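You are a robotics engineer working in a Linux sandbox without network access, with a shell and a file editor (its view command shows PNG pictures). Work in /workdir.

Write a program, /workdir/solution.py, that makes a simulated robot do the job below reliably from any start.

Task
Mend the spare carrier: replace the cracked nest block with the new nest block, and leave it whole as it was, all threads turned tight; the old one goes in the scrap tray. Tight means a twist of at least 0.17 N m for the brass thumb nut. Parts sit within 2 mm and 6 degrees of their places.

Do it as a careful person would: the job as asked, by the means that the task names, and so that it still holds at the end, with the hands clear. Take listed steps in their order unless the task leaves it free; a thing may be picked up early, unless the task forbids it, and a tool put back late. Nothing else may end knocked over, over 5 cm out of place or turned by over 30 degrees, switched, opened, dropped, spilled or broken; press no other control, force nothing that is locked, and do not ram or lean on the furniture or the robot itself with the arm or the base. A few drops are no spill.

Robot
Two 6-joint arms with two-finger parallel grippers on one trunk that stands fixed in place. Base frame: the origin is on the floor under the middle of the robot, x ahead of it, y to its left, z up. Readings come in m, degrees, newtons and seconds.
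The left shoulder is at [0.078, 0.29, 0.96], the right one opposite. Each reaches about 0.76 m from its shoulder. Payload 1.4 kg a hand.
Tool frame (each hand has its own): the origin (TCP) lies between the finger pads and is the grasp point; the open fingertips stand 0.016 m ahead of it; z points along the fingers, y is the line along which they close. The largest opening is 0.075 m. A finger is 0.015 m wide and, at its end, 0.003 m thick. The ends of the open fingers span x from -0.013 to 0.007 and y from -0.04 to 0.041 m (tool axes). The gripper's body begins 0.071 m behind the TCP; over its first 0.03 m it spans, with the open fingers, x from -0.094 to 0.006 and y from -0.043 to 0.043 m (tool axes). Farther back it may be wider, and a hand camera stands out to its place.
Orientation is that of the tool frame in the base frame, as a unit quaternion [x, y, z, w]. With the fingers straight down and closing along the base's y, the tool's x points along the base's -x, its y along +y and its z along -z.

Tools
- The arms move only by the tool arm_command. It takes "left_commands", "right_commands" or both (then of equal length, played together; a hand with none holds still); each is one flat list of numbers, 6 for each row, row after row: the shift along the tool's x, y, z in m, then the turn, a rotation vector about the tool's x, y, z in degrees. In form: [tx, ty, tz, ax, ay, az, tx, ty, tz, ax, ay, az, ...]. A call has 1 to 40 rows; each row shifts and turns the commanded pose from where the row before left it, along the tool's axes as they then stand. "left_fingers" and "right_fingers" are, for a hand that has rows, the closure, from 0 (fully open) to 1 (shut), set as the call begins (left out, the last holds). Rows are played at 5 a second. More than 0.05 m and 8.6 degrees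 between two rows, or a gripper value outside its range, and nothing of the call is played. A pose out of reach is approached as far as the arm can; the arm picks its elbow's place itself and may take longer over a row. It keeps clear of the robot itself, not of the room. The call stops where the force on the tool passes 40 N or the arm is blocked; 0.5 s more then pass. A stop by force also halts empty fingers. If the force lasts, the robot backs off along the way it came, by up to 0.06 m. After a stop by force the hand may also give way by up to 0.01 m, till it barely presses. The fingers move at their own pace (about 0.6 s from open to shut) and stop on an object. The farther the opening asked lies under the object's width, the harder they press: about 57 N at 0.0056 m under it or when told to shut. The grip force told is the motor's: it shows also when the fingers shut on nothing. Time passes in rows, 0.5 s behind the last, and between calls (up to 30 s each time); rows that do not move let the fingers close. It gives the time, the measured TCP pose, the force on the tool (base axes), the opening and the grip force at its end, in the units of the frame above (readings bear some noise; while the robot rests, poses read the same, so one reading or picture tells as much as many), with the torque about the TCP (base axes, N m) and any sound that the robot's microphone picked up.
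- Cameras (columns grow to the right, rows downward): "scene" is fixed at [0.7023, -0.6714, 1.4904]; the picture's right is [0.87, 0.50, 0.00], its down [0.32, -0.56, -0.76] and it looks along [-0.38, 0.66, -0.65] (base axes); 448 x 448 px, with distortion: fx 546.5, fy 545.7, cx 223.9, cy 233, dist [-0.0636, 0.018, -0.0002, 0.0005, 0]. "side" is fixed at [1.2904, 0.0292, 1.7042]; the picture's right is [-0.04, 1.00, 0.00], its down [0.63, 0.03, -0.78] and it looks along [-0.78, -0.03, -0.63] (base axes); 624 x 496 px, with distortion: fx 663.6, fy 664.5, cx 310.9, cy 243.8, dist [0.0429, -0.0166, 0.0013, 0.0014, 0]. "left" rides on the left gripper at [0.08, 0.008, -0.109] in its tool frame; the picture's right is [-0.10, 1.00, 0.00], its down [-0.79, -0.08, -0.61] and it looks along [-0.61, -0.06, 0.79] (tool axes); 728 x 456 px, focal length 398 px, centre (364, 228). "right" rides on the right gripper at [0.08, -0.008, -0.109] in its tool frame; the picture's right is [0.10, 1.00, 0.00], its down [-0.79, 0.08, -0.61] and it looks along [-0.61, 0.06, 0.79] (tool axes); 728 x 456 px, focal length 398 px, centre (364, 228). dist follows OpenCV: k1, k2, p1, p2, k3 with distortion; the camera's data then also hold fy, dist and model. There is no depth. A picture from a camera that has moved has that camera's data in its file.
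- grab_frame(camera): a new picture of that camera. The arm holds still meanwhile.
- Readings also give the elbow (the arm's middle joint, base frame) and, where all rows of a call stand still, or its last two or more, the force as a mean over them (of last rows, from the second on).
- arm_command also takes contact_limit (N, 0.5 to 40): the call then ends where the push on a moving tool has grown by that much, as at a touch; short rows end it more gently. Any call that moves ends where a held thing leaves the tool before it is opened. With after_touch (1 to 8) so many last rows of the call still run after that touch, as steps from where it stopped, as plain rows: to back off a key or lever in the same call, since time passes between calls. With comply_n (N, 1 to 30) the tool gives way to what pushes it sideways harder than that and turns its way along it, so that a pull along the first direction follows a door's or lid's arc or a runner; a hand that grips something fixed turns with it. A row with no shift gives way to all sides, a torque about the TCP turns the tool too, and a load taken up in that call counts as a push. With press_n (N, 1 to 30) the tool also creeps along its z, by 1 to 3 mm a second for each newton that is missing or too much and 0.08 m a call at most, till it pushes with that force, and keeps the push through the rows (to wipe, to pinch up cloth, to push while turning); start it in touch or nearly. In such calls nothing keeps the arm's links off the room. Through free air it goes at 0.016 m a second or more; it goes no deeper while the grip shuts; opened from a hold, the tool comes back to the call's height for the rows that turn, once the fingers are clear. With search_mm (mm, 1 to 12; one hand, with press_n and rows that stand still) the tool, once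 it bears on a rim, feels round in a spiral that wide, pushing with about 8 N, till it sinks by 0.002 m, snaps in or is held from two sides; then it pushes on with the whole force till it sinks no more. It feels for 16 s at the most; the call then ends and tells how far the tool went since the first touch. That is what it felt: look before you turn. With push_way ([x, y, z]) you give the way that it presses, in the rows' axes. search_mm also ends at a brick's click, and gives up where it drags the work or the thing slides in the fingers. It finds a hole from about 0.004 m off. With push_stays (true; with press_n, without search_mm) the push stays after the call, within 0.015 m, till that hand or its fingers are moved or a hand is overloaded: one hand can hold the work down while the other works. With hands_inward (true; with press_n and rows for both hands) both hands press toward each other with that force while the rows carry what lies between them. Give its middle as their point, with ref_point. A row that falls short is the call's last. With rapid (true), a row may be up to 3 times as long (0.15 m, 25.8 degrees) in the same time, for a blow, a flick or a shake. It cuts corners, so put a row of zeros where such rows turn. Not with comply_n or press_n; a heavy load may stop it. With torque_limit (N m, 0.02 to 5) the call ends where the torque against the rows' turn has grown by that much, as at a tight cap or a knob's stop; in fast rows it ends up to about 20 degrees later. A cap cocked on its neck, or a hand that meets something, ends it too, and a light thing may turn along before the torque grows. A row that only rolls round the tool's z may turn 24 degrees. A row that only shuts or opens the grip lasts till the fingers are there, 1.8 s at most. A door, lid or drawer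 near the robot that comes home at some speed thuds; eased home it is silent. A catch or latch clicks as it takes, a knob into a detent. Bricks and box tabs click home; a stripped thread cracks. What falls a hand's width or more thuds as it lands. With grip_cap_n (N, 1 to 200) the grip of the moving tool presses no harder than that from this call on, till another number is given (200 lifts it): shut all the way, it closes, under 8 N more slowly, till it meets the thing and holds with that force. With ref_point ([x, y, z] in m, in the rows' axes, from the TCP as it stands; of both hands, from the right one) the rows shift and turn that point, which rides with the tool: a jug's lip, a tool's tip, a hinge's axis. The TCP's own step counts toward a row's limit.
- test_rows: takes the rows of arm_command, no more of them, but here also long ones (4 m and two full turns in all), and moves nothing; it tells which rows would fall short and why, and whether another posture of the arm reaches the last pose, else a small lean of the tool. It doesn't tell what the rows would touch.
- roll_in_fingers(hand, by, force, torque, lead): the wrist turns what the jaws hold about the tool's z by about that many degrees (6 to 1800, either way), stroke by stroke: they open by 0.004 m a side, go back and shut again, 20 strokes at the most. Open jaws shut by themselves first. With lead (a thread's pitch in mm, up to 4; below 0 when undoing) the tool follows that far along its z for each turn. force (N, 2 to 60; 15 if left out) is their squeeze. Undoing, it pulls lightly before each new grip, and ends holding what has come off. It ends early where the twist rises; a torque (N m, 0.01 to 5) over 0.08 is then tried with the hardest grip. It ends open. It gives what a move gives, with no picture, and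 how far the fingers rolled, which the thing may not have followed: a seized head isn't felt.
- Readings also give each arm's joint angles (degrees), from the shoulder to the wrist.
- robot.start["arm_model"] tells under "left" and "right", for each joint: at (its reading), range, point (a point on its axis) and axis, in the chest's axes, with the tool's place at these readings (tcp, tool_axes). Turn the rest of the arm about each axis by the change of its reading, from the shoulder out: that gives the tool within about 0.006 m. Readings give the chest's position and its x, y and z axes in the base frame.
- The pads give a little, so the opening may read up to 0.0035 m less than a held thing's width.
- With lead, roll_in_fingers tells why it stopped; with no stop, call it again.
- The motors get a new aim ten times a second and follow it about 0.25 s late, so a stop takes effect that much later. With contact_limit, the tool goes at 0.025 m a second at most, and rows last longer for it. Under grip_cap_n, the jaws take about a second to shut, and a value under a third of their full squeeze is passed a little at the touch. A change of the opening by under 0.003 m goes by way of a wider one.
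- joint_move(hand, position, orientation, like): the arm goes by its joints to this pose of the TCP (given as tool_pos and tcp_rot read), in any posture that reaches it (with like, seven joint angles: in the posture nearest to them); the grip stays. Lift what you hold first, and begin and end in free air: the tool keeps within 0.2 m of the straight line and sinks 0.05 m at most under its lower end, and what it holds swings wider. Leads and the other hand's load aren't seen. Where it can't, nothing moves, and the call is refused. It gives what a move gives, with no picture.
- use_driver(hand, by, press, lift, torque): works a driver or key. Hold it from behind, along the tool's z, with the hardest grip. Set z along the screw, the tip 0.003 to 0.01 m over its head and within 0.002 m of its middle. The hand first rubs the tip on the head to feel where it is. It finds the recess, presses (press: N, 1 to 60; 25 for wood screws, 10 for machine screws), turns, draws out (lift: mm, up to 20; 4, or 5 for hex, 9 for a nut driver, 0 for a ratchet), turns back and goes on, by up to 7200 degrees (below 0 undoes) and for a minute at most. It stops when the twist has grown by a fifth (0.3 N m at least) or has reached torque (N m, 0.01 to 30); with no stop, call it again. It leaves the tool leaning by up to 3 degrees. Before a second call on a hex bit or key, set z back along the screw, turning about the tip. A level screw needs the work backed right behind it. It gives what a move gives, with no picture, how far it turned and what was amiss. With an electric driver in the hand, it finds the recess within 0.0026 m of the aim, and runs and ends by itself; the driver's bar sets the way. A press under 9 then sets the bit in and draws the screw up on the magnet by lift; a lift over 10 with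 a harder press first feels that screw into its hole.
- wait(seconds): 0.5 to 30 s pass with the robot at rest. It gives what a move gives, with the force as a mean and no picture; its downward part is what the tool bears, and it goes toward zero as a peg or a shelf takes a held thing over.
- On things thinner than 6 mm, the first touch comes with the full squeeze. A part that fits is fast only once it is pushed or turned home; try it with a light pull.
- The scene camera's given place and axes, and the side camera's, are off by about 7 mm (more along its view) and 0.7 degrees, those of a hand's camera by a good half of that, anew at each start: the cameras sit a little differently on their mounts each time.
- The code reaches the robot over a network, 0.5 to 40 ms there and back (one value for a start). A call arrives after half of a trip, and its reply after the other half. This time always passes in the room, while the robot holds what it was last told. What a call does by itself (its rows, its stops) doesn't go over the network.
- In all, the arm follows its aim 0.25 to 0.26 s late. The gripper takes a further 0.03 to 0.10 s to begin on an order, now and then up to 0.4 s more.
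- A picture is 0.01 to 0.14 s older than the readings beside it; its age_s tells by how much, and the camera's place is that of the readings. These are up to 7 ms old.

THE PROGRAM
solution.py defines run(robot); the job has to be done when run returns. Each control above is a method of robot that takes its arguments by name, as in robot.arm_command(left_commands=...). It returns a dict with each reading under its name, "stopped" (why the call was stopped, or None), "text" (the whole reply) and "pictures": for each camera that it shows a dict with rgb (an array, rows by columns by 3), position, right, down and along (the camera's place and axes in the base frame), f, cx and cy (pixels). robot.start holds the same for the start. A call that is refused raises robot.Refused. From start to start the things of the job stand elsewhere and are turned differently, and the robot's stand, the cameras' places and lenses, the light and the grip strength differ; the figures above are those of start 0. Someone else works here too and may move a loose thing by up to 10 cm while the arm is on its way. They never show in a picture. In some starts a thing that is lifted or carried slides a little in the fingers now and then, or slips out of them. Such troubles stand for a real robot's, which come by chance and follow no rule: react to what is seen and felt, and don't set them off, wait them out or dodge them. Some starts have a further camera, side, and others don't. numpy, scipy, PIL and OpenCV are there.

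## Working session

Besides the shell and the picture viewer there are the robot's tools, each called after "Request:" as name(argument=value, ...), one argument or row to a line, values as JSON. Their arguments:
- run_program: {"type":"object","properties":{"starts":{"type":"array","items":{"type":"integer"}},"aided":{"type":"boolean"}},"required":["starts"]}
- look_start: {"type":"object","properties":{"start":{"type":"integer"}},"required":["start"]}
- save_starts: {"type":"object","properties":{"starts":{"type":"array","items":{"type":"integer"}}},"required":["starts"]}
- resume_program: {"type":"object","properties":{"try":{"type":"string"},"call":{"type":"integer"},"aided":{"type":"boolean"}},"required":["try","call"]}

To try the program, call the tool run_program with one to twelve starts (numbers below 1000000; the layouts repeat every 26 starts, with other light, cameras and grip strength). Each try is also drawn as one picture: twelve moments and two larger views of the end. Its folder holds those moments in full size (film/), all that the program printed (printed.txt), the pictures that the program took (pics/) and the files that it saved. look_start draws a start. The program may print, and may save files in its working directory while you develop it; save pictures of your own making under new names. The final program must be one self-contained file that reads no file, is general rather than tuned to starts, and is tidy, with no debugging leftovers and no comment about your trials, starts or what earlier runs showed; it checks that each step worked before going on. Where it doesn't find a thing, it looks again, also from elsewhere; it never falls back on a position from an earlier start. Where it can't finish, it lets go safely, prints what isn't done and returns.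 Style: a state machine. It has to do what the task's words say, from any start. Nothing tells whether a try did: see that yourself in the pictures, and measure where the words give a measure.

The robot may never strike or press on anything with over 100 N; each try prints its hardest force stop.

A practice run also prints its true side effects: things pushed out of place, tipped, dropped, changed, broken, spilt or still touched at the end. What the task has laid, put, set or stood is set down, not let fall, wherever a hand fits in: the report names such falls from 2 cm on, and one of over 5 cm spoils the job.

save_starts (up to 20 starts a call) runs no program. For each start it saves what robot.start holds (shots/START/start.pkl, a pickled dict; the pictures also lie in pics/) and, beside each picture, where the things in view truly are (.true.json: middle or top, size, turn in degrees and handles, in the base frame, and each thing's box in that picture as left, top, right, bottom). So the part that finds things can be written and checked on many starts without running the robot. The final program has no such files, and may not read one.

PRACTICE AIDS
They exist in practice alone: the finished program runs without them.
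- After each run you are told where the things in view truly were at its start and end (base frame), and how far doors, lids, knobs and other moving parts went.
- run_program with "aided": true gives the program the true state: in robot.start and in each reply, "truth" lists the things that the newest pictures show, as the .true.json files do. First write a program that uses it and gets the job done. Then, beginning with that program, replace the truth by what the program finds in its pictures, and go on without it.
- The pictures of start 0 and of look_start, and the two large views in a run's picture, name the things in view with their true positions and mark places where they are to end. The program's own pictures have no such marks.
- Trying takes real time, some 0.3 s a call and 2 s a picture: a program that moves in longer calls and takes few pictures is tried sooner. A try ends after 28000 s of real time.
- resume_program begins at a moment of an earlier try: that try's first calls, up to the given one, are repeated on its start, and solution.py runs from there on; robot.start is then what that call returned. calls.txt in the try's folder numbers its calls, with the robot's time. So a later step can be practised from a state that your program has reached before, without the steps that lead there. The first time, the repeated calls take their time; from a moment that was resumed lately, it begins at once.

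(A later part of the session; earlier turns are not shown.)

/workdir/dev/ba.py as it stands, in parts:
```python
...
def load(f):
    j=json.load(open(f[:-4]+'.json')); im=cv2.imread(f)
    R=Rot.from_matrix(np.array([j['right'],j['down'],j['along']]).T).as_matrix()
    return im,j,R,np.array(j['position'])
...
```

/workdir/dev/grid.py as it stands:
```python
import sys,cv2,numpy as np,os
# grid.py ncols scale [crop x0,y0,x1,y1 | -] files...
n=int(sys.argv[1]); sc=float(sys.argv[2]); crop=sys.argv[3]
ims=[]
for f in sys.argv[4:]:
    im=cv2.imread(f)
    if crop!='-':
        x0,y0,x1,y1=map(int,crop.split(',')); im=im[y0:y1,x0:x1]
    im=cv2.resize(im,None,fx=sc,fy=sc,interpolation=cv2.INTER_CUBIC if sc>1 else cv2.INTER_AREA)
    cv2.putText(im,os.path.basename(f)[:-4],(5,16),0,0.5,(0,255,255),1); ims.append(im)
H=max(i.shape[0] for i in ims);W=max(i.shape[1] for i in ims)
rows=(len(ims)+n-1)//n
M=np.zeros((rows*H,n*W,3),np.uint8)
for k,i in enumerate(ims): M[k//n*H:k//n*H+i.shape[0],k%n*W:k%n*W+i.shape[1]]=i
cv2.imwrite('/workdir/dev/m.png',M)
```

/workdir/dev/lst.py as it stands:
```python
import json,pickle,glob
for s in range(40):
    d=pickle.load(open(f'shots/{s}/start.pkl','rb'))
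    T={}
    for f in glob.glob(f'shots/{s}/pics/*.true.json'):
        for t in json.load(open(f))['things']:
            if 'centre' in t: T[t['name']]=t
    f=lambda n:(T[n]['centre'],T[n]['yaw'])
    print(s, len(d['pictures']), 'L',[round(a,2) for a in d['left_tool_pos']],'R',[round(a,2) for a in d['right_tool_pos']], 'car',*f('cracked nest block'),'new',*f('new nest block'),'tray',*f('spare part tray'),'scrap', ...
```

View /workdir/start0/pics/000_scene.png

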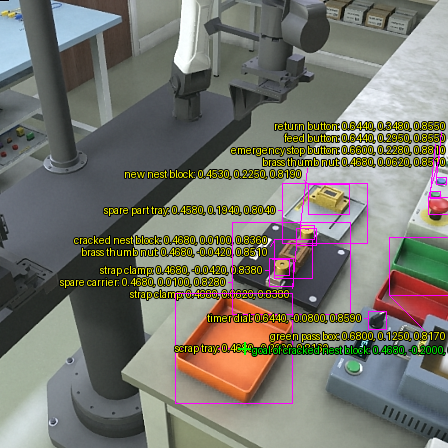

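```bash
cd /workdir; python3 dev/grid.py 2 1.0 - runs/006_start1/pics/005_left.png runs/006_start1/pics/024_left.png runs/006_start1/pics/044_left.png runs/006_start1/pics/064_left.png; python3 dev/lst.py | head -26
```

```text
0 4 L [0.3, 0.15, 1.02] R [0.27, -0.46, 1.02] car [0.468, 0.01, 0.836] -90.0 new [0.453, 0.225, 0.819] 176.0 tray [0.458, 0.194, 0.804] -94.0 scrap [0.468, -0.2, 0.816] -90.0
1 4 L [0.28, 0.18, 1.02] R [0.26, -0.06, 1.02] car [0.368, 0.06, 0.836] -90.0 new [0.364, 0.239, 0.819] 179.0 tray [0.382, 0.284, 0.804] -91.0 scrap [0.368, -0.15, 0.816] -90.0
2 4 L [0.31, 0.25, 1.02] R [0.4, -0.3, 0.88] car [0.518, 0.11, 0.836] -90.0 new [0.526, 0.327, 0.819] -107.0 tray [0.545, 0.324, 0.804] -92.0 scrap [0.518, -0.1, 0.816] -90.0
3 4 L [0.26, 0.07, 1.02] R [0.31, -0.24, 1.02] car [0.468, -0.09, 0.836] -90.0 new [0.375, 0.133, 0.814] -93.0 tray [0.468, 0.115, 0.804] -90.0 scrap [0.468, -0.3, 0.816] -90.0
4 4 L [0.26, 0.47, 1.02] R [0.26, -0.1, 1.02] car [0.418, 0.01, 0.836] -90.0 new [0.4, 0.224, 0.819] -106.0 tray [0.396, 0.225, 0.804] -106.0 scrap [0.418, -0.2, 0.816] -90.0
5 4 L [0.26, 0.08, 1.02] R [0.29, -0.17, 1.02] car [0.418, -0.09, 0.836] -90.0 new [0.512, 0.151, 0.814] 78.0 tray [0.418, 0.115, 0.804] -90.0 scrap [0.418, -0.3, 0.816] -90.0
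6 4 L [0.27, 0.19, 1.02] R [0.4, -0.3, 0.88] car [0.468, 0.11, 0.836] -90.0 new [0.447, 0.356, 0.819] -100.0 tray [0.443, 0.357, 0.804] -100.0 scrap [0.468, -0.1, 0.816] -90.0
7 4 L [0.25, 0.1, 1.02] R [0.3, -0.15, 1.02] car [0.468, 0.01, 0.836] -90.0 new [0.501, 0.25, 0.819] -124.0 tray [0.498, 0.253, 0.804] -124.0 scrap [0.468, -0.2, 0.816] -90.0
8 4 L [0.26, 0.08, 1.02] R [0.28, -0.17, 1.02] car [0.368, -0.04, 0.836] -90.0 new [0.409, 0.156, 0.819] -53.0 tray [0.406, 0.153, 0.804] -53.0 scrap [0.368, -0.25, 0.816] -90.0
9 4 L [0.3, 0.14, 1.02] R [0.27, -0.45, 1.02] car [0.418, 0.01, 0.836] -90.0 new [0.375, 0.276, 0.819] -7.0 tray [0.394, 0.257, 0.804] -83.0 scrap [0.418, -0.2, 0.816] -90.0
10 4 L [0.31, 0.3, 1.02] R [0.3, -0.25, 1.02] car [0.418, -0.09, 0.836] -90.0 new [0.458, 0.142, 0.819] -59.0 tray [0.455, 0.14, 0.804] -59.0 scrap [0.418, -0.3, 0.816] -90.0
11 4 L [0.26, 0.09, 1.02] R [0.29, -0.16, 1.02] car [0.468, -0.04, 0.836] -90.0 new [0.51, 0.178, 0.819] -106.0 tray [0.506, 0.179, 0.804] -106.0 scrap [0.468, -0.25, 0.816] -90.0
12 4 L [0.29, 0.17, 1.02] R [0.26, -0.1, 1.02] car [0.418, 0.01, 0.836] -90.0 new [0.39, 0.259, 0.819] -68.0 tray [0.393, 0.239, 0.804] -104.0 scrap [0.418, -0.2, 0.816] -90.0
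13 4 L [0.31, 0.3, 1.02] R [0.28, -0.17, 1.02] car [0.468, -0.09, 0.836] -90.0 new [0.433, 0.077, 0.819] -92.0 tray [0.468, 0.09, 0.804] -103.0 scrap [0.468, -0.3, 0.816] -90.0
14 4 L [0.3, 0.25, 1.02] R [0.4, -0.3, 0.88] car [0.418, 0.11, 0.836] -90.0 new [0.452, 0.301, 0.819] -75.0 tray [0.448, 0.3, 0.804] -75.0 scrap [0.418, -0.1, 0.816] -90.0
15 4 L [0.25, 0.11, 1.02] R [0.25, -0.48, 1.02] car [0.468, -0.04, 0.836] -90.0 new [0.518, 0.165, 0.819] -109.0 tray [0.514, 0.166, 0.804] -109.0 scrap [0.468, -0.25, 0.816] -90.0
16 4 L [0.28, 0.19, 1.02] R [0.26, -0.07, 1.02] car [0.468, 0.06, 0.836] -90.0 new [0.566, 0.299, 0.814] 119.0 tray [0.468, 0.265, 0.804] -90.0 scrap [0.468, -0.15, 0.816] -90.0
17 4 L [0.3, 0.15, 1.02] R [0.26, -0.07, 1.02] car [0.418, 0.06, 0.836] -90.0 new [0.456, 0.277, 0.819] 24.0 tray [0.475, 0.276, 0.804] -73.0 scrap [0.418, -0.15, 0.816] -90.0
18 4 L [0.25, 0.11, 1.02] R [0.29, -0.17, 1.02] car [0.418, -0.04, 0.836] -90.0 new [0.464, 0.21, 0.819] -10.0 tray [0.474, 0.177, 0.804] -99.0 scrap [0.418, -0.25, 0.816] -90.0
19 4 L [0.31, 0.24, 1.02] R [0.26, -0.07, 1.02] car [0.368, 0.06, 0.836] -90.0 new [0.371, 0.315, 0.819] 106.0 tray [0.38, 0.3, 0.804] -65.0 scrap [0.368, -0.15, 0.816] -90.0
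20 4 L [0.26, 0.07, 1.02] R [0.29, -0.16, 1.02] car [0.418, -0.04, 0.836] -90.0 new [0.386, 0.196, 0.819] -90.0 tray [0.382, 0.196, 0.804] -90.0 scrap [0.418, -0.25, 0.816] -90.0
21 4 L [0.28, 0.18, 1.02] R [0.4, -0.3, 0.88] car [0.468, 0.11, 0.836] -90.0 new [0.516, 0.358, 0.819] -76.0 tray [0.512, 0.357, 0.804] -76.0 scrap [0.468, -0.1, 0.816] -90.0
22 4 L [0.31, 0.25, 1.02] R [0.4, -0.3, 0.88] car [0.468, 0.11, 0.836] -90.0 new [0.572, 0.374, 0.814] -72.0 tray [0.468, 0.315, 0.804] -90.0 scrap [0.468, -0.1, 0.816] -90.0
23 4 L [0.26, 0.1, 1.02] R [0.29, -0.15, 1.02] car [0.468, -0.04, 0.836] -90.0 new [0.524, 0.158, 0.819] -75.0 tray [0.521, 0.157, 0.804] -75.0 scrap [0.468, -0.25, 0.816] -90.0
24 4 L [0.3, 0.15, 1.02] R [0.26, -0.07, 1.02] car [0.468, 0.06, 0.836] -90.0 new [0.398, 0.208, 0.814] 91.0 tray [0.48, 0.279, 0.804] -88.0 scrap [0.468, -0.15, 0.816] -90.0
25 4 L [0.28, 0.18, 1.02] R [0.26, -0.08, 1.02] car [0.368, 0.06, 0.836] -90.0 new [0.324, 0.248, 0.814] 135.0 tray [0.408, 0.296, 0.804] -57.0 scrap [0.368, -0.15, 0.816] -90.0
```

View /workdir/dev/m.png

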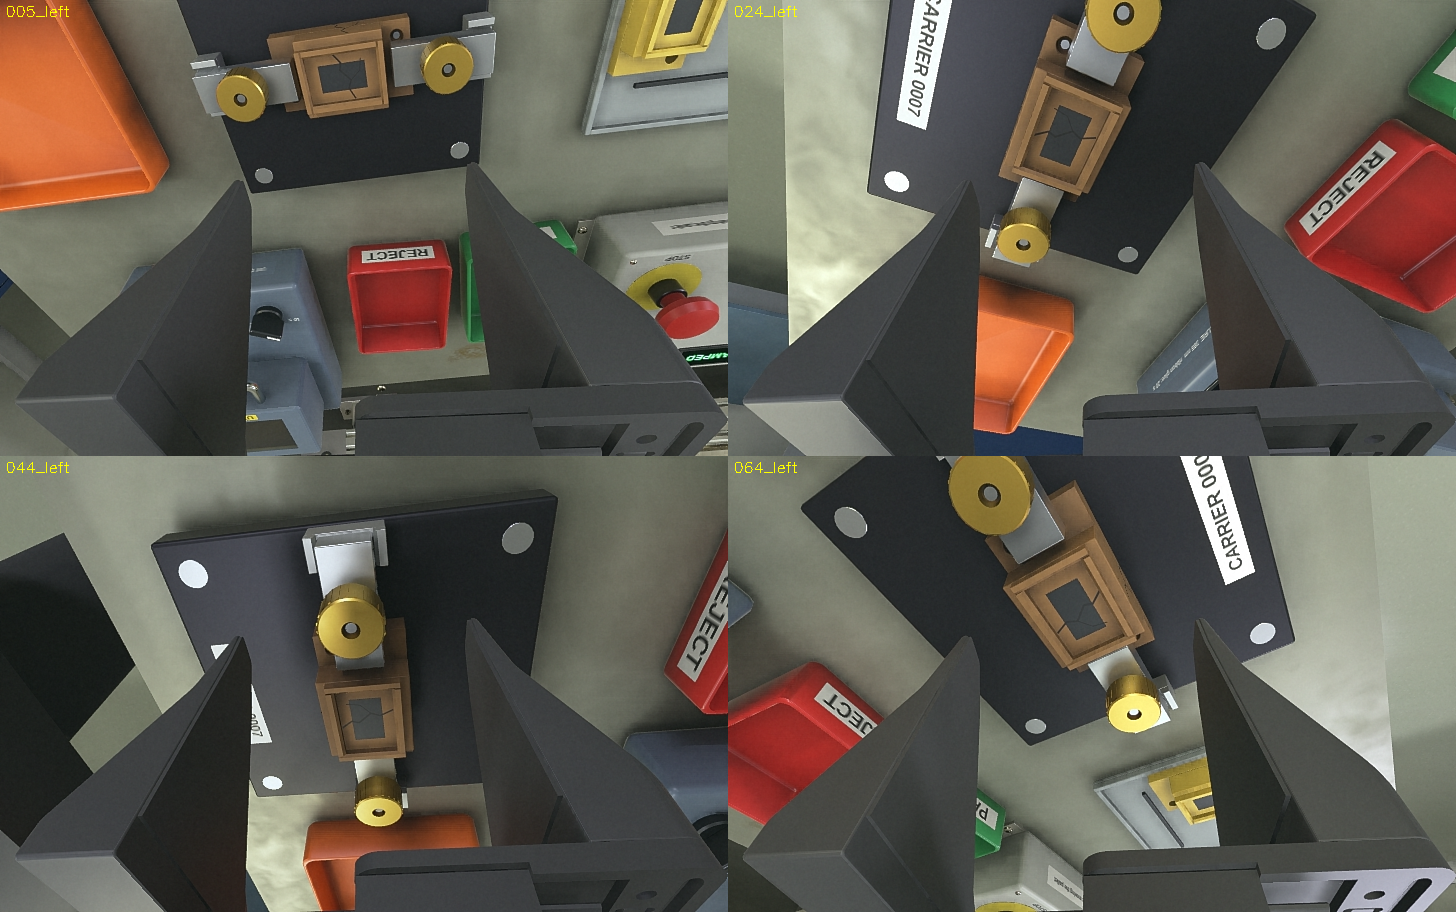

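```bash
cd /workdir; python3 - <<'E'
import pickle,numpy as np
d=pickle.load(open('shots/1/start.pkl','rb'))
print(d.keys()); print({k:(v if k!='rgb' else v.shape) for k,v in d['pictures']['scene'].items()}); print({k:(v if k!='rgb' else v.shape) for k,v in d['pictures']['left'].items()})
print(d['arm_model'])
E
cat runs/006_start1/calls.txt | sed -n 76,90p | cut -c1-200; python3 dev/grid.py 2 0.9 - runs/006_start1/pics/080_left.png runs/006_start1/pics/084_left.png runs/006_start1/pics/087_left.png shots/2/pics/000_right.png; cat dev/err2.py
```

```text
dict_keys(['stopped', 'text', 'clock', 'left_tool_pos', 'left_tcp_rot', 'left_contact_force', 'left_moment', 'left_opening', 'left_finger_force', 'left_joint angles', 'left_elbow', 'right_tool_pos', 'right_tcp_rot', 'right_contact_force', 'right_moment', 'right_opening', 'right_finger_force', 'right_joint angles', 'right_elbow', 'chest position', 'chest axes', 'pictures', 'arm_model'])
{'position': array([ 0.8828, -0.7367,  1.5585]), 'right': array([0.7573, 0.6531, 0.    ]), 'down': array([ 0.3752, -0.4351, -0.8185]), 'along': array([-0.5345,  0.6198, -0.5745]), 'f': 573.9, 'cx': 223.9, 'cy': 233.0, 'fy': 573.1, 'dist': array([-0.0636,  0.018 , -0.0002,  0.0005,  0.    ]), 'model': 'radial', 'age_s': 0.041, 'rgb': (448, 448, 3)}
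{'position': array([0.2004, 0.1903, 1.1312]), 'right': array([0.1096, 0.994 , 0.0063]), 'down': array([ 0.7803, -0.0899,  0.6189]), 'along': array([ 0.6157, -0.0629, -0.7855]), 'f': 398.4, 'cx': 364.0, 'cy': 228.0, 'age_s': 0.044, 'rgb': (456, 728, 3)}
{'left': {'at': [24.44, 4.36, 0.0, 90.28, 85.05, 90.56, 23.83], 'range': [[-148.0, 173.0], [-88.0, 118.0], [0.0, 0.0], [2.0, 175.0], [-88.0, 88.0], [2.0, 178.0], [-118.0, 118.0]], 'point': [[0.06, 0.3, -0.0409], [0.0782, 0.2917, 0.0], [0.0782, 0.2917, 0.0], [0.0965, 0.2834, 0.2632], [0.3232, 0.1804, 0.3033], [0.3595, 0.1639, 0.2295], [0.3239, 0.1805, 0.194]], 'axis': [[0.0, 0.0, -1.0], [0.4137, 0.9104, 0.0], [0.0, 0.0, 0.0], [0.4137, 0.9104, 0.0], [0.4137, 0.9104, 0.0], [0.9104, -0.4137, 0.0056], [-0.0091, -0.0066, 0.9999]], 'slides': [False, False, False, False, False, False, False], 'tcp': [0.2811, 0.1818, 0.0626], 'tool_axes': [[-0.9999, 0.0106, -0.0091], [0.0105, 0.9999, 0.0067], [0.0091, 0.0066, -0.9999]]}, 'right': {'at': [43.81, 16.71, 0.0, 75.94, 87.15, 90.08, 42.97], 'range': [[-148.0, 173.0], [-88.0, 118.0], [0.0, 0.0], [2.0, 175.0], [-88.0, 88.0], [2.0, 178.0], [-118.0, 118.0]], 'point': [[0.06, -0.3, -0.0409], [0.0744, -0.2861, 0.0], [0.0744, -0.2861, 0.0], [0.1292, -0.2336, 0.2529], [0.3078, -0.0622, 0.3015], [0.3365, -0.0347, 0.2276], [0.3081, -0.062, 0.1922]], 'axis': [[0.0, 0.0, 1.0], [-0.6923, 0.7216, 0.0], [0.0, 0.0, 0.0], [-0.6923, 0.7216, 0.0], [-0.6923, 0.7216, 0.0], [-0.7216, -0.6923, -0.0034], [0.0035, 0.0013, -1.0]], 'slides': [False, False, False, False, False, False, False], 'tcp': [0.2646, -0.0625, 0.061], 'tool_axes': [[-0.9999, -0.0147, -0.0035], [-0.0147, 0.9999, 0.0013], [0.0035, 0.0013, -1.0]]}}
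76 46.7 s grab_frame
77 46.7 s test_rows
78 47.9 s arm_command
79 47.9 s grab_frame
80 47.9 s test_rows
81 49.1 s arm_command
82 49.1 s grab_frame
from trk import *
from scipy.optimize import least_squares
P=pickle.load(open('dev/poses6b.pkl','rb')); st,log=pickle.load(open('runs/006_start1/log.pkl','rb')); cmds=pickle.load(open('runs/006_start1/cmds.pkl','rb'))
X=pickle.load(open('dev/X.pkl','rb'))['left']@T(rotv(np.radians([-.43,.23,-.64])),np.array([2.81,.22,11.53])/1e3)
k=Kin(st,'left'); C=T(p=(0.368,0.06,0.822)); D=[]
for (i,cp,cR),f in zip(cmds,sorted(P)):
    r=log[i][2]; p,R=pose(r,'left'); Tt=C@inv(P[f])@inv(X); q=np.radians(np.array(r['left_joint angles'])[J]); D.append((q,T(R,p),Tt))
    print(np.degrees(q).round(0),((Tt[:3,3]-p)*1e3).round(1),np.degrees(logr(Tt[:3,:3]@R.T)).round(1))
def res(x,n):
    out=[]
    for q,Tr,Tt in D:
        d=k.fk(q)[2]@x[:6]
        M=T(rotv(d[3:])@Tr[:3,:3],Tr[:3,3]+d[:3]+(x[12:15] if n>1 else 0))@(T(rotv(x[6:9]),x[9:12]) if n>0 else np.eye(4))
        out+=list((M[:3,3]-Tt[:3,3])*1e3)+list(np.degrees(logr(M[:3,:3]@Tt[:3,:3].T))*2)
    return np.r_[out,x*20]
for n in (0,1,2):
    s=least_squares(res,np.zeros(15),args=(n,)); print(np.degrees(s.x[:9]).round(2),(s.x[9:]*1e3).round(1),np.sqrt((s.fun[:-15].reshape(-1,6)**2).mean(0)).round(2))
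```

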